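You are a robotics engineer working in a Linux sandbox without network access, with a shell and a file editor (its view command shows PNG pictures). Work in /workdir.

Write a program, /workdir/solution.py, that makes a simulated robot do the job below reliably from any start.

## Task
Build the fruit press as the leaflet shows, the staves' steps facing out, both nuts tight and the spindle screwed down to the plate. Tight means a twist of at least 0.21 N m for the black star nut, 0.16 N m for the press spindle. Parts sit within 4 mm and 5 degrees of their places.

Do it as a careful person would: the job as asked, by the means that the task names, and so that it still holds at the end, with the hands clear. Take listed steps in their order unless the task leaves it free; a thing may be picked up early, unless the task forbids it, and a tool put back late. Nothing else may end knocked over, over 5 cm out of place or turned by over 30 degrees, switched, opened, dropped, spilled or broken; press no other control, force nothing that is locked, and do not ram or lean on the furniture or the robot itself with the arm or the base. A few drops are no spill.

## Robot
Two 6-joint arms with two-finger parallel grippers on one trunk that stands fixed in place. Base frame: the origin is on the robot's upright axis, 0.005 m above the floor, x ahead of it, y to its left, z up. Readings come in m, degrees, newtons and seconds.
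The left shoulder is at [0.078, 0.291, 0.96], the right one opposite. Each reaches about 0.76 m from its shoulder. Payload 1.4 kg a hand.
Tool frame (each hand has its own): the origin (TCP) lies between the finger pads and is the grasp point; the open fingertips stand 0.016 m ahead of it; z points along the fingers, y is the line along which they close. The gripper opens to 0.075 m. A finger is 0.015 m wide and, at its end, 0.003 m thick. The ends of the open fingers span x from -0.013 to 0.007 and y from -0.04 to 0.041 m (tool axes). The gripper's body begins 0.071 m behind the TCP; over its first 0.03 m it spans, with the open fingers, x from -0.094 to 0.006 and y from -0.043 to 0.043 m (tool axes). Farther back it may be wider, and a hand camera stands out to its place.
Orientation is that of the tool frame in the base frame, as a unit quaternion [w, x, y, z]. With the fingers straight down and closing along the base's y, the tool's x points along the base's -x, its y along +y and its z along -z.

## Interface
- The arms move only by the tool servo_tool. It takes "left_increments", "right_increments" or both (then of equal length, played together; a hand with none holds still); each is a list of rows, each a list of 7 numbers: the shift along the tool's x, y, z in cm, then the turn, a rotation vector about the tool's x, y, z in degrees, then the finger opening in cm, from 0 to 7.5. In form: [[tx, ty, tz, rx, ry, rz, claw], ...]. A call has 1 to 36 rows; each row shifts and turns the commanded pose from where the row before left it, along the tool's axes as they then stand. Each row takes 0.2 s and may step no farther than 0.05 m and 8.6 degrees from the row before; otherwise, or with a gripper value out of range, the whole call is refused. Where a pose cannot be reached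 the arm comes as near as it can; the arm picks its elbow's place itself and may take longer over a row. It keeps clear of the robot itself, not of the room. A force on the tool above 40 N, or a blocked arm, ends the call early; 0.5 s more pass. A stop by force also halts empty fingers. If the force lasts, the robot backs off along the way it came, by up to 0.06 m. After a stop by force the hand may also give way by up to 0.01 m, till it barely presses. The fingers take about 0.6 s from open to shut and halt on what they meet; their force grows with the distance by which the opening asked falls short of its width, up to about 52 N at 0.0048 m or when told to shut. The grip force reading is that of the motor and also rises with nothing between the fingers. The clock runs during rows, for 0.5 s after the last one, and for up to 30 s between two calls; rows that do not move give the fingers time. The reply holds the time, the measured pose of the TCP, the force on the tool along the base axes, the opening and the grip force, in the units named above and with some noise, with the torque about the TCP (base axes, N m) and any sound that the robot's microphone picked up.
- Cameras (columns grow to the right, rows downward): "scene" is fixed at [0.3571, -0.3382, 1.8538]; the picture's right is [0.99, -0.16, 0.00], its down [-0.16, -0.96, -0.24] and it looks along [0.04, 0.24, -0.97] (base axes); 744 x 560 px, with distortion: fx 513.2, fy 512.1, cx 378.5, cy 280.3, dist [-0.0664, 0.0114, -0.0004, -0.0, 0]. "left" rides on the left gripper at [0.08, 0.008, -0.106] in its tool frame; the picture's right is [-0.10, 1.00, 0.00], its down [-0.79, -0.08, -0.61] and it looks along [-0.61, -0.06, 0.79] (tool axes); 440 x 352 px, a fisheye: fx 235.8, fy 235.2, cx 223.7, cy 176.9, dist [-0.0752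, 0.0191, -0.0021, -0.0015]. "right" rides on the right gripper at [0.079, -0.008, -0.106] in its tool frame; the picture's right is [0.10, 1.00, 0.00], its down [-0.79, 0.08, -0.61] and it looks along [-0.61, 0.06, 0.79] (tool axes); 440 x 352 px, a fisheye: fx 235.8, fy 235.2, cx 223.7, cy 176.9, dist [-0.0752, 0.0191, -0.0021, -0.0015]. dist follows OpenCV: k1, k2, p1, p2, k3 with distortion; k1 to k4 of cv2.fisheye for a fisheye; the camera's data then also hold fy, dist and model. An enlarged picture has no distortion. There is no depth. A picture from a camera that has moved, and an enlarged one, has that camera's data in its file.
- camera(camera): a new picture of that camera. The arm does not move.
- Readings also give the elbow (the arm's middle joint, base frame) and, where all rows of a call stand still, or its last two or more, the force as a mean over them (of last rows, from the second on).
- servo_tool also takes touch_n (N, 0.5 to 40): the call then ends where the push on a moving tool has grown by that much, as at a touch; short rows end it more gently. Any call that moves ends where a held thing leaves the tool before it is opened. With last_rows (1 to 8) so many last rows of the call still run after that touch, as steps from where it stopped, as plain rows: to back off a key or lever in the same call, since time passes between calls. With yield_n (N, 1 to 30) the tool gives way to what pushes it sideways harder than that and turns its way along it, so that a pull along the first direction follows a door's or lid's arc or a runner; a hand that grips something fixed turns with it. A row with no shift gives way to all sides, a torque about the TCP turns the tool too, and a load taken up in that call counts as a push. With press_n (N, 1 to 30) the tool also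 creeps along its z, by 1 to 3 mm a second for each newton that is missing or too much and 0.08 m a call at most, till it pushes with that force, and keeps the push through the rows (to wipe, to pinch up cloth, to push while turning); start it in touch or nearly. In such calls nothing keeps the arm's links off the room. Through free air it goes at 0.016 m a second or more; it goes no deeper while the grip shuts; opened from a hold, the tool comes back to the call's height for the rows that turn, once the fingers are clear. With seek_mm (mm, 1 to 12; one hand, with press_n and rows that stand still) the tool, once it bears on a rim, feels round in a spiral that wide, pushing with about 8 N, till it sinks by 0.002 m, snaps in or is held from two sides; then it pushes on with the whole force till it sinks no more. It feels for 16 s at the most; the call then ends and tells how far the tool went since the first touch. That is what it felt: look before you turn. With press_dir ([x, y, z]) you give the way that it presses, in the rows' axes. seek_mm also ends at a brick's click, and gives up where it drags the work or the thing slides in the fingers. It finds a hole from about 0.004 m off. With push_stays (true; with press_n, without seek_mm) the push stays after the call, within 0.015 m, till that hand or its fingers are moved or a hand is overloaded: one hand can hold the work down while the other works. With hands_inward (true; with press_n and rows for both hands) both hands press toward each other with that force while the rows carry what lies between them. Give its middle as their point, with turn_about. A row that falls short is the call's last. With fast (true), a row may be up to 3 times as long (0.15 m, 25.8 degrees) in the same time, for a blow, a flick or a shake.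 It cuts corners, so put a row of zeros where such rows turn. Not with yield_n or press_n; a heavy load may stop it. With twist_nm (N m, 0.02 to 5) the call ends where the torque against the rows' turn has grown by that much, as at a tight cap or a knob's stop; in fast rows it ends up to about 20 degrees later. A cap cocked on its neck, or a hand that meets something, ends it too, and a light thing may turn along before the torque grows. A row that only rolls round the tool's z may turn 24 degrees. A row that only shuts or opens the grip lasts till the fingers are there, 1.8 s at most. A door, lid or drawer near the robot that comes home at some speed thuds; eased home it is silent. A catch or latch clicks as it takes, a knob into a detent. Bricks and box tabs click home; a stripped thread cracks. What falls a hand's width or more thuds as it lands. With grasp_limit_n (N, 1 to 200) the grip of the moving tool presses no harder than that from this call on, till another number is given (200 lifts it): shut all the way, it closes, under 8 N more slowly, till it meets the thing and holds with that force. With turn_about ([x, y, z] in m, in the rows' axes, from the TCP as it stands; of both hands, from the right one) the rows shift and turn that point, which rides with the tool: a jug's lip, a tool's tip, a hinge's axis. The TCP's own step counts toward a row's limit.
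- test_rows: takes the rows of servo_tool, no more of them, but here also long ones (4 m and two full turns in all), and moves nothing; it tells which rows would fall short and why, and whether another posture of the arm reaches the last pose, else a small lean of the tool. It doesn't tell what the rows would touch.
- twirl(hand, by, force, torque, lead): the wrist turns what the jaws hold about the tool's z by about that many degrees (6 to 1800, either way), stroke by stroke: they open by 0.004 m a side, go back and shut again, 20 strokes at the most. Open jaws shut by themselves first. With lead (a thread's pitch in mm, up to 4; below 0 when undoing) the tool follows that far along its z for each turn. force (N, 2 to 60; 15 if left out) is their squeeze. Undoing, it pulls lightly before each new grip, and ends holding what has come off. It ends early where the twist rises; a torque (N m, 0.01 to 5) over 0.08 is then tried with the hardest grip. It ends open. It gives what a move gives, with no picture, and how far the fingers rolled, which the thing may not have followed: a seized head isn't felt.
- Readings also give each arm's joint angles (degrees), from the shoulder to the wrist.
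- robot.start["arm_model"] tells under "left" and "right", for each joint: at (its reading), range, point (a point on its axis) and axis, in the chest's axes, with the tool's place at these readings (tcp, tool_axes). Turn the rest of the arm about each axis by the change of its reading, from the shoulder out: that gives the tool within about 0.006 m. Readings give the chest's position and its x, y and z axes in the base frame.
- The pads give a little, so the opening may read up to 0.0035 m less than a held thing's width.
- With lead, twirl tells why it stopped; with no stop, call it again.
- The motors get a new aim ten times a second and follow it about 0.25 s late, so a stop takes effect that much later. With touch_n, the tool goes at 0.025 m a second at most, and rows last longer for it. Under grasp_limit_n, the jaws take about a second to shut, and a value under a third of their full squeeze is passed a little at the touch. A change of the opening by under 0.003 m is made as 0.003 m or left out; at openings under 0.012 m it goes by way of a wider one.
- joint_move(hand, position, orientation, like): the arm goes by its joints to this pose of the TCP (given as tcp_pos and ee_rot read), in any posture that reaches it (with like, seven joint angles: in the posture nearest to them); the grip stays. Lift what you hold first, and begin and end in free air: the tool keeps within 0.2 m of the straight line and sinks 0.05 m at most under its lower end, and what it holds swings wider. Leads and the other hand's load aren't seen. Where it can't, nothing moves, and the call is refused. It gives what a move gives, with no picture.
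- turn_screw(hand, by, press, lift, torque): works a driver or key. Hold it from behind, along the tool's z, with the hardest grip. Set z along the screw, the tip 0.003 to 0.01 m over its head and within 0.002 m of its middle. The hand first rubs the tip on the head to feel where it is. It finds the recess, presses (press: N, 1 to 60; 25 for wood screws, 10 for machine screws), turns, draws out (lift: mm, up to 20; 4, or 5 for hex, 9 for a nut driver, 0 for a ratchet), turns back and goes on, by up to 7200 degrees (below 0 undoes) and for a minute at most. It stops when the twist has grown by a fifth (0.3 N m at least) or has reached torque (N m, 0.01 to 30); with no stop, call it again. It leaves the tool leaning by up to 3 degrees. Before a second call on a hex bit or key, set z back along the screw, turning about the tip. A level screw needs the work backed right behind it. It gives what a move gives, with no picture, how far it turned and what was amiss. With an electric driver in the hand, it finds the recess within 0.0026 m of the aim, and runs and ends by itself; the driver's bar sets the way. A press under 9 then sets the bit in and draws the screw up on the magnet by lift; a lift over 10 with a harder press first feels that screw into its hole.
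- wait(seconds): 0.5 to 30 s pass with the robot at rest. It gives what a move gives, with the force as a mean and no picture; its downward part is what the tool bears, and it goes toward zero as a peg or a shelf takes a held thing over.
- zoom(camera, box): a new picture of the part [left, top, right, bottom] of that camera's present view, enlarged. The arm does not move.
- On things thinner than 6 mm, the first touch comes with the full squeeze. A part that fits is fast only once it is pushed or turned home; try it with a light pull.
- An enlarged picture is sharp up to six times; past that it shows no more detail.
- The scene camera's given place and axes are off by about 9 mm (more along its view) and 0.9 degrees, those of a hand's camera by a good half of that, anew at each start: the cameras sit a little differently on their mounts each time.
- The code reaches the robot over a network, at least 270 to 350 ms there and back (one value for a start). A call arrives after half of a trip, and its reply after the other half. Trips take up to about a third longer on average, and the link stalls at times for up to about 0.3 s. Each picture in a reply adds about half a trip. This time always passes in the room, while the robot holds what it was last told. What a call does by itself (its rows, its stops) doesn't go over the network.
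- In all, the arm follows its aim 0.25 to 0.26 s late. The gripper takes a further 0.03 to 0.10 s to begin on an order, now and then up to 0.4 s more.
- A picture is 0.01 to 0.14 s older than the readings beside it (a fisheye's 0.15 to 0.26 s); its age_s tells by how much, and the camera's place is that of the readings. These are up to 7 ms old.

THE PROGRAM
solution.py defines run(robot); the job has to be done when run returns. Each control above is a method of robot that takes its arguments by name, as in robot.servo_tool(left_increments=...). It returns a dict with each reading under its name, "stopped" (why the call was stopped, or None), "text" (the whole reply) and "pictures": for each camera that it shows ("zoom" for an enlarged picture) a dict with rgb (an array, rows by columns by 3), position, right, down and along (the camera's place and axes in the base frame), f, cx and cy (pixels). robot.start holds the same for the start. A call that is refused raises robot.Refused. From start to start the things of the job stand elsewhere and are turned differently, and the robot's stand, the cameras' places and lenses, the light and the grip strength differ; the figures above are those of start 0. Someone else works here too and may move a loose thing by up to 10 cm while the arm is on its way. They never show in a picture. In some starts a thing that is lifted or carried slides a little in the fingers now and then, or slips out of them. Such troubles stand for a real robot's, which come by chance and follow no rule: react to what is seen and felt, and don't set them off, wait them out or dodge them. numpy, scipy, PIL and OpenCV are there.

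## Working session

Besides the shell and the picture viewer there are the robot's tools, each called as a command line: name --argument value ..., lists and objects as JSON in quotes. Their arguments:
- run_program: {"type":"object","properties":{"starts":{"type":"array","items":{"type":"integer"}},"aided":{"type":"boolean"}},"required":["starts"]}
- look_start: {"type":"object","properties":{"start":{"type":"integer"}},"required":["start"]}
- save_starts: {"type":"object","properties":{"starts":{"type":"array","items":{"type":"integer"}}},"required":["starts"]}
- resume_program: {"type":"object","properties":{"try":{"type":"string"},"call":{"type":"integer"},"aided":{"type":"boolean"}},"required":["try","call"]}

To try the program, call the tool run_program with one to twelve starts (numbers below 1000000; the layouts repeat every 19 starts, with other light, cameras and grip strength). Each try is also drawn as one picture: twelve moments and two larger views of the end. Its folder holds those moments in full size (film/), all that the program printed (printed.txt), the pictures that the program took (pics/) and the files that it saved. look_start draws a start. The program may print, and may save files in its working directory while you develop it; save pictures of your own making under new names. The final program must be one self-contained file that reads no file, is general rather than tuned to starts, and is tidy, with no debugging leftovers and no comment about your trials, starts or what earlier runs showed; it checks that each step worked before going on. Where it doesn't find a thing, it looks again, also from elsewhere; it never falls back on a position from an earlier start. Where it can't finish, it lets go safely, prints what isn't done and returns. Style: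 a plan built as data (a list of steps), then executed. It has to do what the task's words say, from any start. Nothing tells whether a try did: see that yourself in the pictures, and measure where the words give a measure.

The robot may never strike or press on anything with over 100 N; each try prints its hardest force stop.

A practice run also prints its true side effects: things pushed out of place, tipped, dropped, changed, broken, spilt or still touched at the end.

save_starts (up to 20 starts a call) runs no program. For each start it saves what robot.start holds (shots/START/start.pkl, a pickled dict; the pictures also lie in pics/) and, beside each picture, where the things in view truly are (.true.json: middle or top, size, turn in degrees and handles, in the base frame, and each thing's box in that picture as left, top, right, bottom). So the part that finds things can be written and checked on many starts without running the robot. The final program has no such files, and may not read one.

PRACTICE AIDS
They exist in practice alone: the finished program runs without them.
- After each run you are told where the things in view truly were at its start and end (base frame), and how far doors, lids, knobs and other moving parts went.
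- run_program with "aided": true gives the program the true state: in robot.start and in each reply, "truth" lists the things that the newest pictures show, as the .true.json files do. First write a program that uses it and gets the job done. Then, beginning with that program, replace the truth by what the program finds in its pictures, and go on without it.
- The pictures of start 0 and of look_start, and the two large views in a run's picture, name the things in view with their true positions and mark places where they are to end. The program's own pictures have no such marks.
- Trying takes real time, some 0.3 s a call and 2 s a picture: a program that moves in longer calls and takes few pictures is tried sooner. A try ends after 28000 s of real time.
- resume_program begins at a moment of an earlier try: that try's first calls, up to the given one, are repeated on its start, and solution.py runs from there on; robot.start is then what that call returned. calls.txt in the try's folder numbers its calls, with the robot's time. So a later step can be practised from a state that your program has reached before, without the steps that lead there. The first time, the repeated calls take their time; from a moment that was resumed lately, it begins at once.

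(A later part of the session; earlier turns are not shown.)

run_program --starts '[1012,1013,1014,1015,1016,1017,1018,1019,1020,1021,1022,1023]'

```text
start 1012: the program ran to its end; ended at 2090 s after 1338 calls; force stops 0; side effects: none; picture: runs/043_start1012/film.png
truly, at the start (base frame, m): fruit press base middle [0.625, -0.012, 0.835], turned -91.0 degrees; white juice cup middle [0.393, -0.064, 0.748], turned -114.0 degrees; oak stave middle [0.404, 0.216, 0.779], turned -31.0 degrees; oak stave middle [0.373, 0.094, 0.779], turned 131.0 degrees; oak stave middle [0.437, 0.094, 0.779], turned 14.0 degrees; oak stave middle [0.385, 0.159, 0.779], turned -26.0 degrees; oak stave middle [0.581, 0.25, 0.779], turned 10.0 degrees; oak stave middle [0.499, 0.488, 0.779], turned -119.0 degrees; oak stave middle [0.409, 0.324, 0.779], turned 82.0 degrees; oak stave middle [0.373, 0.016, 0.779], turned 170.0 degrees; wide black hoop middle [0.714, 0.237, 0.739], turned -77.0 degrees; narrow steel hoop middle [0.646, -0.256, 0.739], turned -6.0 degrees; oak pressing plate middle [0.483, -0.245, 0.779], turned -90.0 degrees; red crossbar middle [0.367, -0.265, 0.742], turned -96.0 degrees; black star nut middle [0.387, 0.268, 0.739], turned -154.0 degrees; black star nut middle [0.45, 0.034, 0.739], turned -110.0 degrees
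truly, at the end (base frame, m): fruit press base middle [0.599, -0.029, 0.835], turned -87.0 degrees; white juice cup middle [0.514, -0.032, 0.764], turned -142.0 degrees; oak stave middle [0.688, -0.024, 0.841], turned -87.0 degrees; oak stave middle [0.586, 0.012, 0.841], turned 47.0 degrees; oak stave middle [0.626, 0.031, 0.841], turned 2.0 degrees; oak stave middle [0.668, 0.015, 0.841], turned -42.0 degrees; oak stave middle [0.571, -0.03, 0.841], turned 93.0 degrees; oak stave middle [0.672, -0.067, 0.841], turned -132.0 degrees; oak stave middle [0.632, -0.085, 0.841], turned -177.0 degrees; oak stave middle [0.59, -0.071, 0.841], turned 138.0 degrees; wide black hoop middle [0.629, -0.027, 0.817], turned 3.0 degrees; narrow steel hoop middle [0.63, -0.029, 0.874], turned 2.0 degrees; oak pressing plate middle [0.629, -0.028, 0.857], turned -65.0 degrees; red crossbar middle [0.629, -0.027, 0.922], turned -87.0 degrees; black star nut middle [0.634, -0.129, 0.943], turned 138.0 degrees; black star nut middle [0.624, 0.074, 0.943], turned -162.0 degrees

start 1013: the program ran to its end; ended at 1991 s after 1231 calls; force stops 0; side effects: none; picture: runs/043_start1013/film.png
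truly, at the start (base frame, m): fruit press base middle [0.477, -0.34, 0.847], turned -130.0 degrees; white juice cup middle [0.297, -0.29, 0.76], turned -135.0 degrees; oak stave middle [0.435, -0.068, 0.791], turned -90.0 degrees; oak stave middle [0.382, -0.185, 0.791], turned -126.0 degrees; oak stave middle [0.661, 0.095, 0.791], turned 38.0 degrees; oak stave middle [0.332, -0.195, 0.791], turned 49.0 degrees; oak stave middle [0.717, -0.295, 0.791], turned 66.0 degrees; oak stave middle [0.593, -0.449, 0.791], turned 140.0 degrees; oak stave middle [0.433, -0.136, 0.791], turned 101.0 degrees; oak stave middle [0.696, 0.062, 0.791], turned -19.0 degrees; wide black hoop middle [0.76, -0.106, 0.751], turned -117.0 degrees; narrow steel hoop middle [0.291, -0.688, 0.751], turned 15.0 degrees; oak pressing plate middle [0.279, -0.446, 0.791], turned 144.0 degrees; red crossbar middle [0.165, -0.409, 0.754], turned -126.0 degrees; black star nut middle [0.664, -0.24, 0.751], turned -155.0 degrees; black star nut middle [0.484, -0.01, 0.751], turned 162.0 degrees
truly, at the end (base frame, m): fruit press base middle [0.477, -0.34, 0.847], turned -130.0 degrees; white juice cup middle [0.412, -0.286, 0.776], turned -116.0 degrees; oak stave middle [0.558, -0.355, 0.853], turned -85.0 degrees; oak stave middle [0.504, -0.417, 0.853], turned -175.0 degrees; oak stave middle [0.538, -0.314, 0.853], turned -41.0 degrees; oak stave middle [0.442, -0.364, 0.853], turned 95.0 degrees; oak stave middle [0.494, -0.301, 0.853], turned 5.0 degrees; oak stave middle [0.463, -0.404, 0.853], turned 140.0 degrees; oak stave middle [0.455, -0.321, 0.853], turned 50.0 degrees; oak stave middle [0.544, -0.397, 0.853], turned -130.0 degrees; wide black hoop middle [0.499, -0.358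, 0.829], turned 140.0 degrees; narrow steel hoop middle [0.5, -0.359, 0.886], turned -40.0 degrees; oak pressing plate middle [0.499, -0.359, 0.869], turned 80.0 degrees; red crossbar middle [0.501, -0.36, 0.934], turned -130.0 degrees; black star nut middle [0.565, -0.281, 0.954], turned -114.0 degrees; black star nut middle [0.434, -0.437, 0.954], turned 35.0 degrees

start 1014: the program ran to its end; ended at 1914 s after 1032 calls; force stops 0; side effects: none; picture: runs/043_start1014/film.png
truly, at the start (base frame, m): fruit press base middle [0.586, 0.051, 0.842], turned -83.0 degrees; white juice cup middle [0.427, -0.036, 0.756], turned 87.0 degrees; oak stave middle [0.38, 0.423, 0.786], turned 3.0 degrees; oak stave middle [0.464, 0.437, 0.786], turned 23.0 degrees; oak stave middle [0.369, 0.072, 0.786], turned -101.0 degrees; oak stave middle [0.55, 0.478, 0.786], turned 39.0 degrees; oak stave middle [0.571, 0.235, 0.758], turned 105.0 degrees; oak stave middle [0.714, 0.255, 0.786], turned 7.0 degrees; oak stave middle [0.355, 0.198, 0.786], turned 87.0 degrees; oak stave middle [0.379, 0.145, 0.786], turned -31.0 degrees; wide black hoop middle [0.6, 0.311, 0.747], turned -83.0 degrees; narrow steel hoop middle [0.756, -0.197, 0.747], turned -80.0 degrees; oak pressing plate middle [0.597, -0.201, 0.787], turned -68.0 degrees; red crossbar middle [0.433, -0.337, 0.75], turned -96.0 degrees; black star nut middle [0.424, 0.089, 0.747], turned 0.0 degrees; black star nut middle [0.431, 0.032, 0.747], turned -68.0 degrees
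truly, at the end (base frame, m): fruit press base middle [0.586, 0.051, 0.842], turned -83.0 degrees; white juice cup middle [0.501, 0.042, 0.772], turned 31.0 degrees; oak stave middle [0.651, -0.002, 0.845], turned -129.0 degrees; oak stave middle [0.57, 0.091, 0.848], turned 52.0 degrees; oak stave middle [0.622, -0.001, 0.848], turned -173.0 degrees; oak stave middle [0.609, 0.112, 0.848], turned 7.0 degrees; oak stave middle [0.674, 0.061, 0.848], turned -83.0 degrees; oak stave middle [0.558, 0.047, 0.848], turned 97.0 degrees; oak stave middle [0.58, 0.008, 0.848], turned 142.0 degrees; oak stave middle [0.652, 0.101, 0.848], turned -35.0 degrees; wide black hoop middle [0.6, 0.311, 0.747], turned -83.0 degrees; narrow steel hoop middle [0.756, -0.197, 0.747], turned -80.0 degrees; oak pressing plate middle [0.597, -0.201, 0.787], turned -68.0 degrees; red crossbar middle [0.433, -0.337, 0.75], turned -96.0 degrees; black star nut middle [0.424, 0.089, 0.747], turned 0.0 degrees; black star nut middle [0.431, 0.032, 0.747], turned -68.0 degrees

start 1015: the program ran to its end; ended at 3400 s after 1836 calls; force stops 0; side effects: none; picture: runs/043_start1015/film.png
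truly, at the start (base frame, m): fruit press base middle [0.555, -0.17, 0.84], turned -51.0 degrees; white juice cup middle [0.337, -0.053, 0.754], turned -146.0 degrees; oak stave middle [0.631, 0.243, 0.784], turned 0.0 degrees; oak stave middle [0.69, 0.313, 0.784], turned 70.0 degrees; oak stave middle [0.53, 0.084, 0.784], turned -75.0 degrees; oak stave middle [0.416, -0.014, 0.784], turned 163.0 degrees; oak stave middle [0.764, 0.305, 0.784], turned -117.0 degrees; oak stave middle [0.68, -0.07, 0.784], turned 83.0 degrees; oak stave middle [0.807, -0.019, 0.784], turned -83.0 degrees; oak stave middle [0.458, 0.1, 0.784], turned 123.0 degrees; wide black hoop middle [0.879, 0.099, 0.745], turned -30.0 degrees; narrow steel hoop middle [0.414, -0.366, 0.745], turned -138.0 degrees; oak pressing plate middle [0.323, -0.233, 0.785], turned -160.0 degrees; red crossbar middle [0.17, -0.167, 0.748], turned -142.0 degrees; black star nut middle [0.478, 0.034, 0.745], turned -176.0 degrees; black star nut middle [0.373, 0.017, 0.745], turned 34.0 degrees
truly, at the end (base frame, m): fruit press base middle [0.474, -0.237, 0.84], turned -49.0 degrees; white juice cup middle [0.41, -0.292, 0.77], turned -108.0 degrees; oak stave middle [0.541, -0.179, 0.846], turned -49.0 degrees; oak stave middle [0.459, -0.173, 0.846], turned 41.0 degrees; oak stave middle [0.554, -0.221, 0.846], turned -94.0 degrees; oak stave middle [0.453, -0.255, 0.846], turned 131.0 degrees; oak stave middle [0.535, -0.261, 0.846], turned -139.0 degrees; oak stave middle [0.501, -0.159, 0.846], turned -4.0 degrees; oak stave middle [0.493, -0.275, 0.846], turned 176.0 degrees; oak stave middle [0.439, -0.212, 0.846], turned 86.0 degrees; wide black hoop middle [0.495, -0.217, 0.823], turned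 41.0 degrees; narrow steel hoop middle [0.496, -0.216, 0.88], turned -139.0 degrees; oak pressing plate middle [0.496, -0.218, 0.863], turned 138.0 degrees; red crossbar middle [0.496, -0.218, 0.928], turned -50.0 degrees; black star nut middle [0.43, -0.14, 0.948], turned 162.0 degrees; black star nut middle [0.563, -0.294, 0.948], turned -49.0 degrees

start 1016: the program ran to its end; ended at 1706 s after 1151 calls; force stops 0; side effects: none; picture: runs/043_start1016/film.png
truly, at the start (base frame, m): fruit press base middle [0.578, -0.07, 0.848], turned -93.0 degrees; white juice cup middle [0.399, -0.114, 0.761], turned 165.0 degrees; oak stave middle [0.45, 0.35, 0.792], turned -65.0 degrees; oak stave middle [0.386, 0.173, 0.792], turned -16.0 degrees; oak stave middle [0.417, 0.065, 0.792], turned 6.0 degrees; oak stave middle [0.503, 0.359, 0.792], turned -85.0 degrees; oak stave middle [0.557, 0.172, 0.792], turned 91.0 degrees; oak stave middle [0.544, 0.116, 0.792], turned 96.0 degrees; oak stave middle [0.406, 0.02, 0.792], turned -7.0 degrees; oak stave middle [0.573, 0.329, 0.792], turned -30.0 degrees; wide black hoop middle [0.661, 0.198, 0.752], turned -97.0 degrees; narrow steel hoop middle [0.688, -0.427, 0.752], turned 137.0 degrees; oak pressing plate middle [0.47, -0.281, 0.792], turned -75.0 degrees; red crossbar middle [0.367, -0.303, 0.755], turned -93.0 degrees; black star nut middle [0.37, 0.114, 0.752], turned -50.0 degrees; black star nut middle [0.37, -0.044, 0.752], turned -102.0 degrees
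truly, at the end (base frame, m): fruit press base middle [0.578, -0.07, 0.848], turned -93.0 degrees; white juice cup middle [0.493, -0.065, 0.777], turned 103.0 degrees; oak stave middle [0.667, -0.074, 0.854], turned -93.0 degrees; oak stave middle [0.651, -0.033, 0.854], turned -48.0 degrees; oak stave middle [0.611, -0.014, 0.854], turned -3.0 degrees; oak stave middle [0.648, -0.115, 0.854], turned -140.0 degrees; oak stave middle [0.55, -0.069, 0.854], turned 87.0 degrees; oak stave middle [0.565, -0.111, 0.854], turned 132.0 degrees; oak stave middle [0.569, -0.028, 0.854], turned 43.0 degrees; oak stave middle [0.606, -0.13, 0.854], turned 177.0 degrees; wide black hoop middle [0.608, -0.073, 0.83], turned 177.0 degrees; narrow steel hoop middle [0.608, -0.072, 0.887], turned 177.0 degrees; oak pressing plate middle [0.609, -0.071, 0.87], turned -63.0 degrees; red crossbar middle [0.607, -0.071, 0.935], turned -93.0 degrees; black star nut middle [0.613, 0.03, 0.955], turned -137.0 degrees; black star nut middle [0.603, -0.173, 0.955], turned 178.0 degrees

start 1017: the program ran to its end; ended at 1948 s after 1290 calls; force stops 0; side effects: none; picture: runs/043_start1017/film.png
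truly, at the start (base frame, m): fruit press base middle [0.596, -0.106, 0.84], turned -83.0 degrees; white juice cup middle [0.397, -0.194, 0.754], turned 75.0 degrees; oak stave middle [0.458, 0.286, 0.784], turned 32.0 degrees; oak stave middle [0.408, 0.025, 0.784], turned 178.0 degrees; oak stave middle [0.645, 0.079, 0.784], turned -128.0 degrees; oak stave middle [0.373, 0.348, 0.784], turned 78.0 degrees; oak stave middle [0.358, 0.039, 0.784], turned -124.0 degrees; oak stave middle [0.575, 0.048, 0.784], turned 0.0 degrees; oak stave middle [0.573, 0.194, 0.784], turned 120.0 degrees; oak stave middle [0.355, 0.117, 0.784], turned -8.0 degrees; wide black hoop middle [0.722, 0.267, 0.745], turned -67.0 degrees; narrow steel hoop middle [0.773, -0.427, 0.745], turned 168.0 degrees; oak pressing plate middle [0.481, -0.318, 0.785], turned -77.0 degrees; red crossbar middle [0.389, -0.427, 0.748], turned -82.0 degrees; black star nut middle [0.401, -0.038, 0.745], turned 142.0 degrees; black star nut middle [0.392, -0.096, 0.745], turned 16.0 degrees
truly, at the end (base frame, m): fruit press base middle [0.596, -0.106, 0.84], turned -83.0 degrees; white juice cup middle [0.512, -0.115, 0.77], turned 98.0 degrees; oak stave middle [0.62, -0.044, 0.846], turned 7.0 degrees; oak stave middle [0.633, -0.161, 0.846], turned -174.0 degrees; oak stave middle [0.672, -0.139, 0.846], turned -128.0 degrees; oak stave middle [0.685, -0.095, 0.846], turned -83.0 degrees; oak stave middle [0.59, -0.148, 0.846], turned 142.0 degrees; oak stave middle [0.58, -0.066, 0.846], turned 52.0 degrees; oak stave middle [0.568, -0.109, 0.846], turned 96.0 degrees; oak stave middle [0.663, -0.057, 0.846], turned -38.0 degrees; wide black hoop middle [0.628, -0.103, 0.823], turned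 -173.0 degrees; narrow steel hoop middle [0.627, -0.103, 0.88], turned -173.0 degrees; oak pressing plate middle [0.626, -0.104, 0.863], turned -123.0 degrees; red crossbar middle [0.627, -0.102, 0.928], turned -83.0 degrees; black star nut middle [0.614, -0.002, 0.948], turned 97.0 degrees; black star nut middle [0.638, -0.204, 0.948], turned -93.0 degrees

start 1018: the program ran to its end; ended at 1985 s after 1093 calls; force stops 0; side effects: none; picture: runs/043_start1018/film.png
truly, at the start (base frame, m): fruit press base middle [0.658, -0.108, 0.853], turned -96.0 degrees; white juice cup middle [0.468, -0.175, 0.767], turned 165.0 degrees; oak stave middle [0.472, 0.15, 0.797], turned -128.0 degrees; oak stave middle [0.588, 0.392, 0.797], turned -167.0 degrees; oak stave middle [0.659, 0.328, 0.797], turned -69.0 degrees; oak stave middle [0.752, 0.04, 0.797], turned -161.0 degrees; oak stave middle [0.485, 0.222, 0.797], turned -16.0 degrees; oak stave middle [0.502, -0.031, 0.797], turned -106.0 degrees; oak stave middle [0.553, 0.319, 0.797], turned 165.0 degrees; oak stave middle [0.631, 0.113, 0.797], turned 138.0 degrees; wide black hoop middle [0.796, 0.252, 0.758], turned -10.0 degrees; narrow steel hoop middle [0.781, -0.43, 0.758], turned -165.0 degrees; oak pressing plate middle [0.548, -0.319, 0.798], turned -64.0 degrees; red crossbar middle [0.413, -0.4, 0.761], turned 89.0 degrees; black star nut middle [0.491, -0.086, 0.758], turned 144.0 degrees; black star nut middle [0.513, 0.032, 0.758], turned -26.0 degrees
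truly, at the end (base frame, m): fruit press base middle [0.573, -0.103, 0.853], turned -98.0 degrees; white juice cup middle [0.489, -0.09, 0.783], turned -161.0 degrees; oak stave middle [0.545, -0.099, 0.859], turned 83.0 degrees; oak stave middle [0.567, -0.061, 0.859], turned 37.0 degrees; oak stave middle [0.638, -0.154, 0.859], turned -145.0 degrees; oak stave middle [0.621, 0.068, 0.756], turned -37.0 degrees; oak stave middle [0.649, -0.072, 0.859], turned -51.0 degrees; oak stave middle [0.66, -0.115, 0.859], turned -98.0 degrees; oak stave middle [0.61, -0.049, 0.859], turned -8.0 degrees; oak stave middle [0.556, -0.143, 0.859], turned 129.0 degrees; wide black hoop middle [0.796, 0.252, 0.758], turned -10.0 degrees; narrow steel hoop middle [0.781, -0.43, 0.758], turned -165.0 degrees; oak pressing plate middle [0.594, 0.375, 0.798], turned 91.0 degrees; red crossbar middle [0.413, -0.4, 0.761], turned 89.0 degrees; black star nut middle [0.564, 0.471, 0.758], turned -180.0 degrees; black star nut middle [0.655, 0.463, 0.758], turned -90.0 degrees

start 1019: the program ran to its end; ended at 1749 s after 1272 calls; force stops 0; side effects: none; picture: runs/043_start1019/film.png
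truly, at the start (base frame, m): fruit press base middle [0.574, 0.093, 0.837], turned -82.0 degrees; white juice cup middle [0.404, -0.028, 0.751], turned -78.0 degrees; oak stave middle [0.546, 0.283, 0.781], turned -179.0 degrees; oak stave middle [0.522, 0.379, 0.781], turned 50.0 degrees; oak stave middle [0.411, 0.193, 0.781], turned -95.0 degrees; oak stave middle [0.391, 0.059, 0.781], turned -139.0 degrees; oak stave middle [0.741, 0.213, 0.781], turned -76.0 degrees; oak stave middle [0.328, 0.228, 0.781], turned -169.0 degrees; oak stave middle [0.317, 0.451, 0.781], turned -52.0 degrees; oak stave middle [0.322, 0.188, 0.781], turned 1.0 degrees; wide black hoop middle [0.725, 0.446, 0.742], turned -48.0 degrees; narrow steel hoop middle [0.657, -0.18, 0.742], turned 114.0 degrees; oak pressing plate middle [0.48, -0.126, 0.782], turned -78.0 degrees; red crossbar middle [0.392, -0.202, 0.745], turned -88.0 degrees; black star nut middle [0.35, 0.142, 0.742], turned -162.0 degrees; black star nut middle [0.327, 0.327, 0.742], turned 151.0 degrees
truly, at the end (base frame, m): fruit press base middle [0.574, 0.093, 0.837], turned -82.0 degrees; white juice cup middle [0.489, 0.082, 0.767], turned -56.0 degrees; oak stave middle [0.569, 0.051, 0.843], turned 143.0 degrees; oak stave middle [0.557, 0.132, 0.843], turned 53.0 degrees; oak stave middle [0.596, 0.155, 0.843], turned 8.0 degrees; oak stave middle [0.612, 0.04, 0.843], turned -173.0 degrees; oak stave middle [0.64, 0.144, 0.843], turned -37.0 degrees; oak stave middle [0.662, 0.105, 0.843], turned -82.0 degrees; oak stave middle [0.546, 0.089, 0.843], turned 98.0 degrees; oak stave middle [0.651, 0.062, 0.843], turned -128.0 degrees; wide black hoop middle [0.604, 0.098, 0.82], turned 8.0 degrees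; narrow steel hoop middle [0.604, 0.096, 0.877], turned 8.0 degrees; oak pressing plate middle [0.605, 0.098, 0.86], turned -127.0 degrees; red crossbar middle [0.603, 0.097, 0.925], turned -82.0 degrees; black star nut middle [0.59, 0.198, 0.945], turned 98.0 degrees; black star nut middle [0.617, -0.004, 0.945], turned 143.0 degrees

start 1020: the program ran to its end; ended at 2964 s after 1812 calls; force stops 0; side effects: none; picture: runs/043_start1020/film.png
truly, at the start (base frame, m): fruit press base middle [0.689, 0.076, 0.851], turned -73.0 degrees; white juice cup middle [0.602, 0.303, 0.764], turned 9.0 degrees; oak stave middle [0.438, 0.163, 0.795], turned 105.0 degrees; oak stave middle [0.562, 0.414, 0.795], turned -128.0 degrees; oak stave middle [0.459, 0.471, 0.795], turned -77.0 degrees; oak stave middle [0.693, 0.256, 0.795], turned 129.0 degrees; oak stave middle [0.788, 0.3, 0.795], turned -21.0 degrees; oak stave middle [0.506, 0.033, 0.795], turned -34.0 degrees; oak stave middle [0.424, 0.286, 0.795], turned 137.0 degrees; oak stave middle [0.397, 0.396, 0.795], turned 51.0 degrees; wide black hoop middle [0.693, 0.47, 0.755], turned -176.0 degrees; narrow steel hoop middle [0.78, -0.206, 0.755], turned -100.0 degrees; oak pressing plate middle [0.604, -0.171, 0.795], turned -103.0 degrees; red crossbar middle [0.502, -0.236, 0.758], turned -79.0 degrees; black star nut middle [0.445, 0.042, 0.755], turned 139.0 degrees; black star nut middle [0.485, -0.047, 0.755], turned -31.0 degrees
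truly, at the end (base frame, m): fruit press base middle [0.581, 0.003, 0.851], turned -70.0 degrees; white juice cup middle [0.501, -0.027, 0.78], turned -30.0 degrees; oak stave middle [0.556, 0.038, 0.857], turned 65.0 degrees; oak stave middle [0.63, -0.041, 0.857], turned -160.0 degrees; oak stave middle [0.663, -0.01, 0.857], turned -114.0 degrees; oak stave middle [0.554, -0.007, 0.857], turned 111.0 degrees; oak stave middle [0.633, 0.068, 0.857], turned -24.0 degrees; oak stave middle [0.589, 0.069, 0.857], turned 20.0 degrees; oak stave middle [0.585, -0.039, 0.857], turned 156.0 degrees; oak stave middle [0.664, 0.035, 0.857], turned -70.0 degrees; wide black hoop middle [0.61, 0.013, 0.833], turned -160.0 degrees; narrow steel hoop middle [0.609, 0.014, 0.89], turned -160.0 degrees; oak pressing plate middle [0.609, 0.014, 0.873], turned -18.0 degrees; red crossbar middle [0.608, 0.015, 0.938], turned 110.0 degrees; black star nut middle [0.645, -0.082, 0.959], turned 65.0 degrees; black star nut middle [0.573, 0.11, 0.959], turned -84.0 degrees

start 1021: the program ran to its end; ended at 1757 s after 1244 calls; force stops 0; side effects: none; picture: runs/043_start1021/film.png
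truly, at the start (base frame, m): fruit press base middle [0.618, -0.067, 0.838], turned -89.0 degrees; white juice cup middle [0.451, -0.161, 0.752], turned 172.0 degrees; oak stave middle [0.546, 0.226, 0.782], turned -84.0 degrees; oak stave middle [0.404, 0.364, 0.782], turned -154.0 degrees; oak stave middle [0.431, -0.012, 0.782], turned -171.0 degrees; oak stave middle [0.387, 0.284, 0.782], turned -3.0 degrees; oak stave middle [0.541, 0.394, 0.782], turned 71.0 degrees; oak stave middle [0.49, 0.236, 0.79], turned -89.0 degrees; oak stave middle [0.548, 0.343, 0.782], turned 135.0 degrees; oak stave middle [0.461, 0.03, 0.782], turned -155.0 degrees; wide black hoop middle [0.675, 0.185, 0.743], turned -87.0 degrees; narrow steel hoop middle [0.673, -0.311, 0.743], turned 108.0 degrees; oak pressing plate middle [0.508, -0.28, 0.783], turned -95.0 degrees; red crossbar middle [0.395, -0.451, 0.746], turned 77.0 degrees; black star nut middle [0.385, 0.072, 0.743], turned 152.0 degrees; black star nut middle [0.411, -0.076, 0.743], turned -110.0 degrees
truly, at the end (base frame, m): fruit press base middle [0.618, -0.067, 0.838], turned -89.0 degrees; white juice cup middle [0.532, -0.067, 0.768], turned 85.0 degrees; oak stave middle [0.706, -0.065, 0.844], turned -89.0 degrees; oak stave middle [0.69, -0.107, 0.844], turned -133.0 degrees; oak stave middle [0.607, -0.109, 0.844], turned 136.0 degrees; oak stave middle [0.689, -0.025, 0.844], turned -44.0 degrees; oak stave middle [0.606, -0.026, 0.844], turned 45.0 degrees; oak stave middle [0.647, -0.008, 0.844], turned 0.0 degrees; oak stave middle [0.589, -0.068, 0.844], turned 91.0 degrees; oak stave middle [0.649, -0.125, 0.844], turned -179.0 degrees; wide black hoop middle [0.647, -0.066, 0.821],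 turned 1.0 degrees; narrow steel hoop middle [0.647, -0.067, 0.878], turned -179.0 degrees; oak pressing plate middle [0.649, -0.065, 0.861], turned -99.0 degrees; red crossbar middle [0.648, -0.067, 0.926], turned 90.0 degrees; black star nut middle [0.649, -0.169, 0.946], turned 76.0 degrees; black star nut middle [0.646, 0.035, 0.946], turned -134.0 degrees

start 1022: the program ran to its end; ended at 2145 s after 1431 calls; force stops 0; side effects: none; picture: runs/043_start1022/film.png
truly, at the start (base frame, m): fruit press base middle [0.678, -0.088, 0.845], turned -79.0 degrees; white juice cup middle [0.503, -0.191, 0.758], turned -165.0 degrees; oak stave middle [0.427, 0.195, 0.789], turned -49.0 degrees; oak stave middle [0.458, 0.071, 0.789], turned 8.0 degrees; oak stave middle [0.536, 0.344, 0.789], turned 96.0 degrees; oak stave middle [0.497, -0.1, 0.789], turned -148.0 degrees; oak stave middle [0.437, 0.337, 0.789], turned 158.0 degrees; oak stave middle [0.61, 0.092, 0.789], turned 137.0 degrees; oak stave middle [0.499, 0.029, 0.789], turned 32.0 degrees; oak stave middle [0.43, 0.113, 0.789], turned -92.0 degrees; wide black hoop middle [0.722, 0.19, 0.749], turned -82.0 degrees; narrow steel hoop middle [0.755, -0.332, 0.749], turned 15.0 degrees; oak pressing plate middle [0.587, -0.299, 0.789], turned -85.0 degrees; red crossbar middle [0.5, -0.424, 0.752], turned -93.0 degrees; black star nut middle [0.504, -0.03, 0.749], turned -13.0 degrees; black star nut middle [0.43, 0.009, 0.749], turned 166.0 degrees
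truly, at the end (base frame, m): fruit press base middle [0.592, -0.111, 0.845], turned -79.0 degrees; white juice cup middle [0.508, -0.126, 0.774], turned 179.0 degrees; oak stave middle [0.679, -0.093, 0.851], turned -79.0 degrees; oak stave middle [0.573, -0.073, 0.851], turned 56.0 degrees; oak stave middle [0.669, -0.137, 0.851], turned -123.0 degrees; oak stave middle [0.633, -0.162, 0.851], turned -169.0 degrees; oak stave middle [0.589, -0.154, 0.851], turned 146.0 degrees; oak stave middle [0.564, -0.116, 0.851], turned 101.0 degrees; oak stave middle [0.61, -0.048, 0.851], turned 10.0 degrees; oak stave middle [0.654, -0.057, 0.851], turned -35.0 degrees; wide black hoop middle [0.62, -0.105, 0.827], turned 11.0 degrees; narrow steel hoop middle [0.62, -0.104, 0.884], turned 11.0 degrees; oak pressing plate middle [0.621, -0.105, 0.867], turned -91.0 degrees; red crossbar middle [0.621, -0.105, 0.932], turned -79.0 degrees; black star nut middle [0.641, -0.205, 0.953], turned -84.0 degrees; black star nut middle [0.601, -0.005, 0.953], turned 132.0 degrees

start 1023: the program ran to its end; ended at 1868 s after 1197 calls; force stops 0; side effects: none; picture: runs/043_start1023/film.png
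truly, at the start (base frame, m): fruit press base middle [0.613, -0.137, 0.836], turned -100.0 degrees; white juice cup middle [0.384, -0.176, 0.749], turned -137.0 degrees; oak stave middle [0.638, 0.094, 0.78], turned -118.0 degrees; oak stave middle [0.517, 0.346, 0.78], turned 86.0 degrees; oak stave middle [0.458, -0.043, 0.78], turned -109.0 degrees; oak stave middle [0.42, 0.197, 0.78], turned -79.0 degrees; oak stave middle [0.596, 0.234, 0.78], turned 130.0 degrees; oak stave middle [0.422, 0.275, 0.78], turned -171.0 degrees; oak stave middle [0.618, 0.289, 0.78], turned -130.0 degrees; oak stave middle [0.387, 0.075, 0.78], turned -118.0 degrees; wide black hoop middle [0.727, 0.231, 0.74], turned -97.0 degrees; narrow steel hoop middle [0.642, -0.429, 0.74], turned 121.0 degrees; oak pressing plate middle [0.474, -0.322, 0.78], turned -96.0 degrees; red crossbar middle [0.371, -0.353, 0.743], turned 82.0 degrees; black star nut middle [0.461, 0.021, 0.74], turned 104.0 degrees; black star nut middle [0.375, -0.003, 0.74], turned 93.0 degrees
truly, at the end (base frame, m): fruit press base middle [0.613, -0.137, 0.836], turned -100.0 degrees; white juice cup middle [0.53, -0.121, 0.765], turned -96.0 degrees; oak stave middle [0.676, -0.19, 0.842], turned -145.0 degrees; oak stave middle [0.653, -0.085, 0.842], turned -10.0 degrees; oak stave middle [0.595, -0.176, 0.842], turned 125.0 degrees; oak stave middle [0.691, -0.11, 0.842], turned -55.0 degrees; oak stave middle [0.609, -0.094, 0.842], turned 34.0 degrees; oak stave middle [0.585, -0.132, 0.842], turned 80.0 degrees; oak stave middle [0.633, -0.2, 0.842], turned 171.0 degrees; oak stave middle [0.7, -0.153, 0.842], turned -100.0 degrees; wide black hoop middle [0.642, -0.142, 0.818], turned -10.0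 degrees; narrow steel hoop middle [0.641, -0.142, 0.875], turned 170.0 degrees; oak pressing plate middle [0.642, -0.142, 0.858], turned -94.0 degrees; red crossbar middle [0.643, -0.142, 0.923], turned 79.0 degrees; black star nut middle [0.625, -0.243, 0.944], turned 40.0 degrees; black star nut middle [0.661, -0.042, 0.944], turned 113.0 degrees
```

```bash
cd /workdir; ./tr 043 190 16
```

```text
== 1012 real 2394 cpu 170 MB 374
[1170 1803] TROUBLE the spindle in its thread stopped in row 6 (right hand): the held thing left the tool start_thread:56, fetch:181, take:168, pick_up:78, lift2:10, lift:203, glide:197, fol
   1x[1195 1844] searched [ 0.45 -0.45 0.77] 2 []
[1338 2084] The press is built.
== 1013 real 2241 cpu 148 MB 327
[765 1270] TROUBLE the steel hoop on the staves steps the steel hoop is not where it was expected insert:315, fetch:181, take:168, pick_up:75, reach_for:36, see:53]
   1x[787 1309] searched [ 0.3 -0.68 0.78] 2 []
[840 1384] suspect crossbar 0.498 126.75 [2.04 0.93 0. ]
[915 1504] !! servo_tool None [right hand out of reach, approached as far as the arm can: row 11 (row 11: joint 4 at its end (1 is at the shoulder); short by 0.013 m and 2.0 degrees)]
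[916 1506] TROUBLE the crossbar on the posts the right arm fell short of its way insert:315, fetch:181, take:174, put_down:111, move:59, travel:187, follow:171, send:153]
[1231 1987] The press is built.
== 1014 real 2550 cpu 526 MB 353
[561 819] TROUBLE stave 6 the stave is not where it should be insert_stave:325, insert:317, leave:285, look:216]
[670 1001] TROUBLE stave 7 the stave is not where it was expected insert_stave:325, insert:315, fetch:181, take:168, pick_up:75, reach_for:36, see:53]
   5x[762 1259] searched [ 0.44 -0.29 0.76] 2 []
[847 1436] TROUBLE stave 7 the stave is held the wrong way round insert_stave:325, insert:315, fetch:186]
[929 1579] TROUBLE stave 8 no hand can bring the stave to its place insert_stave:325, insert:315, fetch:181, take:165, free_part:119]
   1x[941 1632] searched [ 0.95 -0. 0.78] 0 []
[947 1632] TROUBLE stave 8 no hand can bring the stave to its place insert_stave:325, insert:315, fetch:181, take:165, free_part:119]
   5x[1032 1911] searched [ 0.44 -0.29 0.76] 2 []
[1032 1911] TROUBLE stave 8 no hand can bring the stave to its place insert_stave:325, insert:315, fetch:181, take:165, free_part:119]
[1032 1911] Not done: stave 8; the black hoop round the staves feet; the steel hoop on the staves steps; the plate in the basket; the crossbar on the posts; the first nut on its thread; the 
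== 1015 real 3915 cpu 565 MB 360
   1x[128 218] searched [ 0.19 -0.19 0.75] 2 []
[710 1370] TROUBLE stave 8 the stave is not where it was expected insert_stave:325, insert:315, fetch:181, take:165, free_part:111, draw_near:95, rake_near:86, drag_near:70, drag:61, see:53]
   1x[748 1444] searched [0.67 0.06 0.77] 2 []
[794 1562] TROUBLE stave 8 the stave is not where it was expected insert_stave:325, insert:315, fetch:181, take:165, free_part:111, draw_near:95, rake_near:86, drag_near:70, drag:61, see:53]
   1x[833 1637] searched [0.64 0.01 0.77] 2 []
[927 1872] TROUBLE stave 8 the stave is not where it was expected insert_stave:325, insert:315, fetch:181, take:168, pick_up:75, reach_for:36, see:53]
   1x[955 1927] searched [0.68 0.02 0.77] 2 []
[1082 2192] TROUBLE the black hoop round the staves feet the black hoop is not where it was expected insert:315, fetch:181, take:165, free_part:111, draw_near:95, rake_near:86, drag_near:70,
[1086 2202] !! servo_tool None [left hand out of reach, approached as far as the arm can: row 22 (row 22: joint 4 at its end (1 is at the shoulder); short by 0.005 m and 1.0 degrees)]
[1087 2203] TROUBLE the black hoop round the staves feet the left arm fell short of its way free_hands:50, put_down:111, move:59, travel:187, follow:171, send:153]
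   1x[1123 2259] searched [0.82 0.24 0.77] 2 []
[1161 2341] TROUBLE the black hoop round the staves feet the black hoop is not where it was expected insert:315, fetch:181, take:165, free_part:111, draw_near:95, rake_near:86, drag_near:70,
   1x[1198 2405] searched [0.82 0.26 0.77] 2 []
[1237 2491] TROUBLE the black hoop round the staves feet the black hoop is not where it was expected insert:315, fetch:181, take:165, free_part:111, draw_near:95, rake_near:86, drag_near:70,
   1x[1275 2554] searched [0.81 0.29 0.77] 2 []
[1836 3394] The press is built.
== 1016 real 2066 cpu 120 MB 335
[1151 1702] The press is built.
== 1017 real 2307 cpu 132 MB 392
[862 1357] TROUBLE the plate in the basket stopped in row 6 (right hand): the held thing left the tool insert:315, fetch:184, come:199, move:59, travel:187, follow:171, send:153]
   1x[887 1398] searched [ 0.55 -0.29 0.77] 2 []
[1290 1942] The press is built.
== 1018 real 2463 cpu 358 MB 333
[889 1530] TROUBLE stave 7 the stave does not sit well insert_stave:325, insert:317, leave:292]
[916 1594] TROUBLE stave 8 the fingers did not close properly on the stave insert_stave:325, insert:315, fetch:181, take:168, pick_up:76, take_hold:68]
[997 1775] TROUBLE stave 7 the stave is not where it was expected insert_stave:325, insert:315, fetch:181, take:165, free_part:111, draw_near:95, rake_near:86, drag_near:70, drag:61, see:53]
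   1x[1033 1846] searched [0.63 0.06 0.79] 2 []
[1039 1846] TROUBLE stave 8 no hand can bring the stave to its place insert_stave:325, insert:315, fetch:181, take:165, free_part:119]
   1x[1060 1910] searched [0.63 0.06 0.79] 2 []
[1066 1910] TROUBLE stave 8 no hand can bring the stave to its place insert_stave:325, insert:315, fetch:181, take:165, free_part:119]
   1x[1087 1974] searched [0.63 0.07 0.79] 2 []
[1093 1974] TROUBLE stave 8 no hand can bring the stave to its place insert_stave:325, insert:315, fetch:181, take:165, free_part:119]
[1093 1974] Not done: stave 8; the black hoop round the staves feet; the steel hoop on the staves steps; the plate in the basket; the crossbar on the posts; the first nut on its thread; the 
== 1019 real 2187 cpu 127 MB 374
[1272 1744] The press is built.
== 1020 real 3267 cpu 225 MB 354
[1573 2564] TROUBLE the spindle in its thread stopped in row 10 (right hand): the held thing left the tool start_thread:56, fetch:181, take:168, pick_up:78, lift2:10, lift:203, glide:197, fo
   1x[1598 2606] searched [ 0.55 -0.44 0.79] 2 []
[1744 2843] TROUBLE the spindle in its thread the spindle does not sit in the fingers start_thread:67, look:214, inspect:94]
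[1812 2958] The press is built.
== 1021 real 2138 cpu 127 MB 354
[963 1390] suspect stave 0.236 81.1 [3.03 1.9 0. ]
[1244 1752] The press is built.
== 1022 real 2530 cpu 185 MB 375
[910 1438] TROUBLE the steel hoop on the staves steps the fingers did not close properly on the steel hoop insert:315, fetch:181, take:168, pick_up:76, take_hold:68]
[1431 2138] The press is built.
== 1023 real 2096 cpu 124 MB 337
[836 1345] TROUBLE the plate in the basket stopped in row 9 (right hand): the held thing left the tool insert:315, fetch:181, take:168, pick_up:78, lift2:10, lift:203, glide:197, follow:171,
   1x[859 1386] searched [ 0.48 -0.32 0.77] 2 []
[927 1479] suspect stave 0.295 62.8 [0.02 2.29 0. ]
[1197 1864] The press is built.
```

```bash
cd /workdir; cat lr; cat ov.py; ./lr 043_start1014 515 680 | cut -c1-200 | head -120
```

```text
#!/bin/bash
# lr dir from to [exclusions]
awk -v a=$2 -v b=$3 '{n=substr($1,2)+0} n>=a&&n<=b' runs/$1/log.txt | grep -v "cand\|nudge\|None .*stops so far${4:+\\|$4}" | sed 's/np.int64//g; s/np.float64//g; s/  */ /g; s/\[ /[/g; s/\(\.[0-9][0-9]\)[0-9]*/\1/g; s/^\[\([0-9]*\) [0-9]*\]/\1/' | cut -c1-150 | awk '/^[0-9]* fit /{f=$0; sub(/.*fit/,"",f); n++; next} {print $0 (n?" |" n "x" f:""); n=0}'
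"""stack overlay sheets: ov.py RUN name-prefix..."""
import sys,glob,cv2,numpy as np
ims=[]
for a in sys.argv[2:]:
    im=cv2.imread(sorted(glob.glob(f'/workdir/runs/{sys.argv[1]}/o/{a}*'))[0]); w=im.shape[1]; n=max(1,int(np.ceil(w/420-.01)))
    for r in range(int(np.ceil(im.shape[0]/420))):
        hh=im.shape[0]//int(np.ceil(im.shape[0]/420))
        ims+=[i for i in (im[r*hh:(r+1)*hh,k*(w//n):(k+1)*(w//n)] for k in range(n)) if i.mean()>3]
cols=min(3,len(ims)); H=max(i.shape[0] for i in ims); o=np.zeros((H*-(-len(ims)//cols),420*cols,3),np.uint8)
for k,i in enumerate(ims): o[k//cols*H:k//cols*H+i.shape[0],k%cols*420:k%cols*420+i.shape[1]]=i
cv2.imwrite('/workdir/v/a.png',o)
519 seen [-5.65 5.62 0. 1. 4.38 -0.28] 0.92 |3x 3 (0.52, 317) (0.66, 316)
520 gripped stave 50 36.0 34.9 0.01
529 seen [-4.72 6.91 15.53 3.21 1.21 -0.94] 0.82 |9x 3 (0.63, 294) (0.72, 323)
529 settle [-8.35 0.57 -14.33 1.04 3.27 0.94] 16.14
530 settle [-8. 2.82 -14.44 1.06 2.79 0.86] 16.24
531 settle [-7.93 2.43 -14.32 1.25 2.53 0.03] 15.98
532 settle [-7.84 3.94 -14.72 1.48 2.51 -0.31] 16.63
533 settle [-8.58 2.7 -14.39 1.46 2.54 -0.27] 16.61
534 settle [-8.81 2.36 -14.23 1.48 2.54 -0.24] 16.63
537 seen [-3.56 4.39 15.28 -0.09 0.35 0.62] 0.63 |1x 3 (0.66, 354) (0.71, 288)
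537 settle [-5.65 -0.08 -14.08 -0.33 0.15 -0.62] 13.70
538 settle [-5.68 0.15 -14.59 -0.01 0.87 -0.57] 14.10
539 settle [-12.62 5.47 -14.57 1.08 2.49 -0.16] 21.17
540 settle [-12.94 4.81 -14.51 1.1 2.63 -0.24] 21.20
541 settle [-13.17 4.22 -14.7 1.19 2.68 -0.35] 21.33
542 settle [-12.45 5.49 -14.72 1.42 2.82 0.12] 21.13
545 seen [-3.27 8.86 15.43 0.62 0.55 0.25] 0.70 |2x 3 (0.58, 289) (0.71, 260)
545 settle [-8.98 2.91 -14.23 -0.05 0.83 -0.25] 16.74
546 settle [-9.04 2.68 -14.18 0.62 1.95 -0.66] 16.78
547 settle [-10.02 3.16 -14.25 1.01 2.38 -0.39] 17.83
548 settle [-9.19 4.88 -14.21 1.03 2.36 -0.05] 17.71
549 settle [-9.63 3.83 -14.08 0.85 2.46 0.06] 17.61
550 settle [-9.49 4.29 -14.04 0.89 2.41 0.03] 17.63
556 seen [-2.91 7.23 15.33 0.62 0.64 0.7 ] 0.99 |6x 3 (0.62, 248) (0.72, 324)
561 Setback with stave 6 in its pocket, step outward: the stave is not where it should be |3x 3 (0.22, 220) (0.69, 293)
561 TROUBLE stave 6 in its pocket, step outward the stave is not where it should be ['run:86', 'insert_stave:325', 'insert:317', 'leave:285', 'look:21
575 CHECKPOINT step6 real 1101 cpu 87 MB 326 |1x 1 (0.78, 224)
575 base shift [0. 0. 0.] 13.25 0
575 plan stave 4.69 [(1), (4), (1182)] left 13 lean 54 7
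582 ways round [53, 18] |1x 2 (0.85, 235)
582 settle [5.35 -1.21 9.63 0.02 -2.5 0.11] 2.48
583 settle [3.2 -1.37 7.73 0.13 -1.81 0.08] 1.71
584 settle [0.22 1.65 5.64 1. -0.99 1.01] 1.19
585 settle [0.27 1.54 4.5 -0.08 -0.78 0.03] 0.79
587 settle [3.74 -0.68 10.08 -0.08 -1.4 -0.18] 6.64 |1x 1 (0.86, 236)
588 settle [-0.81 0.78 -0.75 -0.13 -0.93 -0.15] 1.01
589 gripped stave 13 8.5 7.5 0.00
592 in hand [1.22 -0.16 -0.43 -0.49 -1.01 -0.06] |1x 2 (0.81, 234)
597 settle [3.19 4.15 6.86 0.94 -0.78 0.62] 2.48 |1x 2 (0.81, 233)
598 settle [0.37 -0.3 -1.4 -0. 0.15 0.11] 0.40
606 ways round [52, 18] |1x 2 (0.84, 229)
606 plan stave 1.68 [(1), (4)] left 69 lean 48 4
613 ways round [87, 69] |1x 2 (0.79, 375)
613 settle [-3.67 1.38 -8.82 0.34 0.76 0.44] 1.73
614 settle [0.39 -0.84 0.82 0.56 -0.45 0.3 ] 0.50
616 settle [0.98 -0.14 0.5 0.29 -0.28 -0.09] 0.71 |1x 1 (0.8, 276)
617 gripped stave 69 36.0 35.0 0.00
620 in hand [-1.31 -0.17 0.6 -0.7 0.08 0.58] |1x 2 (0.82, 375)
626 watch inf [((1.43), (51))] 0.29 0.25
629 seen [-5.97 5.79 41.14 0.44 0.87 -1.06] 0.54 |1x 3 (0.77, 382) (0.71, 425)
632 ways round [79, 68]
633 settle [2.23 -0.65 -2.3 -0.31 -0.62 -0.06] 4.23
634 settle [2.25 -1.01 1.71 -0.76 -0.82 0.31] 3.10
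635 settle [0.84 -0.74 1.11 -0.77 -0.59 0.42] 1.45
636 settle [-0.46 -1.5 0.65 -0.5 -0.33 -0.37] 2.24
637 settle [1.03 1.4 1.11 -0.22 -0.52 0.05] 2.56
638 settle [-0.25 -1.34 0.51 -0.5 -0.33 -0.34] 1.94
639 settle [0.37 0.15 0.99 -0.24 -0.5 -0.09] 0.73
642 seen [-0.67 -0.73 20.44 0.03 0.1 0.24] 0.42 |1x 3 (0.68, 307) (0.72, 392)
643 dipped [0.42 0.52 14.24 0.55 -0.31 0.26]
644 dipped [0.34 -0.03 7.99 0.77 -0.51 0.27]
645 pushed 0 [-0.34 -0.96 0.77 -0.44 0.36 0.12]
648 seen [-0.58 -0.78 0.33 -0.06 0.48 0.21] 0.55 |1x 3 (0.71, 262) (0.72, 464)
653 seen [-0.44 -0.83 0.16 0.03 0.11 0.13] 0.52 |1x 3 (0.7, 243) (0.72, 451)
661 CHECKPOINT step7 real 1263 cpu 97 MB 353 |1x 1 (0.79, 104)
661 base shift [0. 0. 0.] 12.45 0
661 plan stave 13.55 [(0), (151), (1180)] right 299 lean 60 4
670 ways round [-10, -11] |3x 2 (0.17, 85)
670 Setback with stave 7 in its pocket, step outward: the stave is not where it was expected
670 TROUBLE stave 7 in its pocket, step outward the stave is not where it was expected ['run:86', 'insert_stave:325', 'insert:315', 'fetch:181', 'take
```

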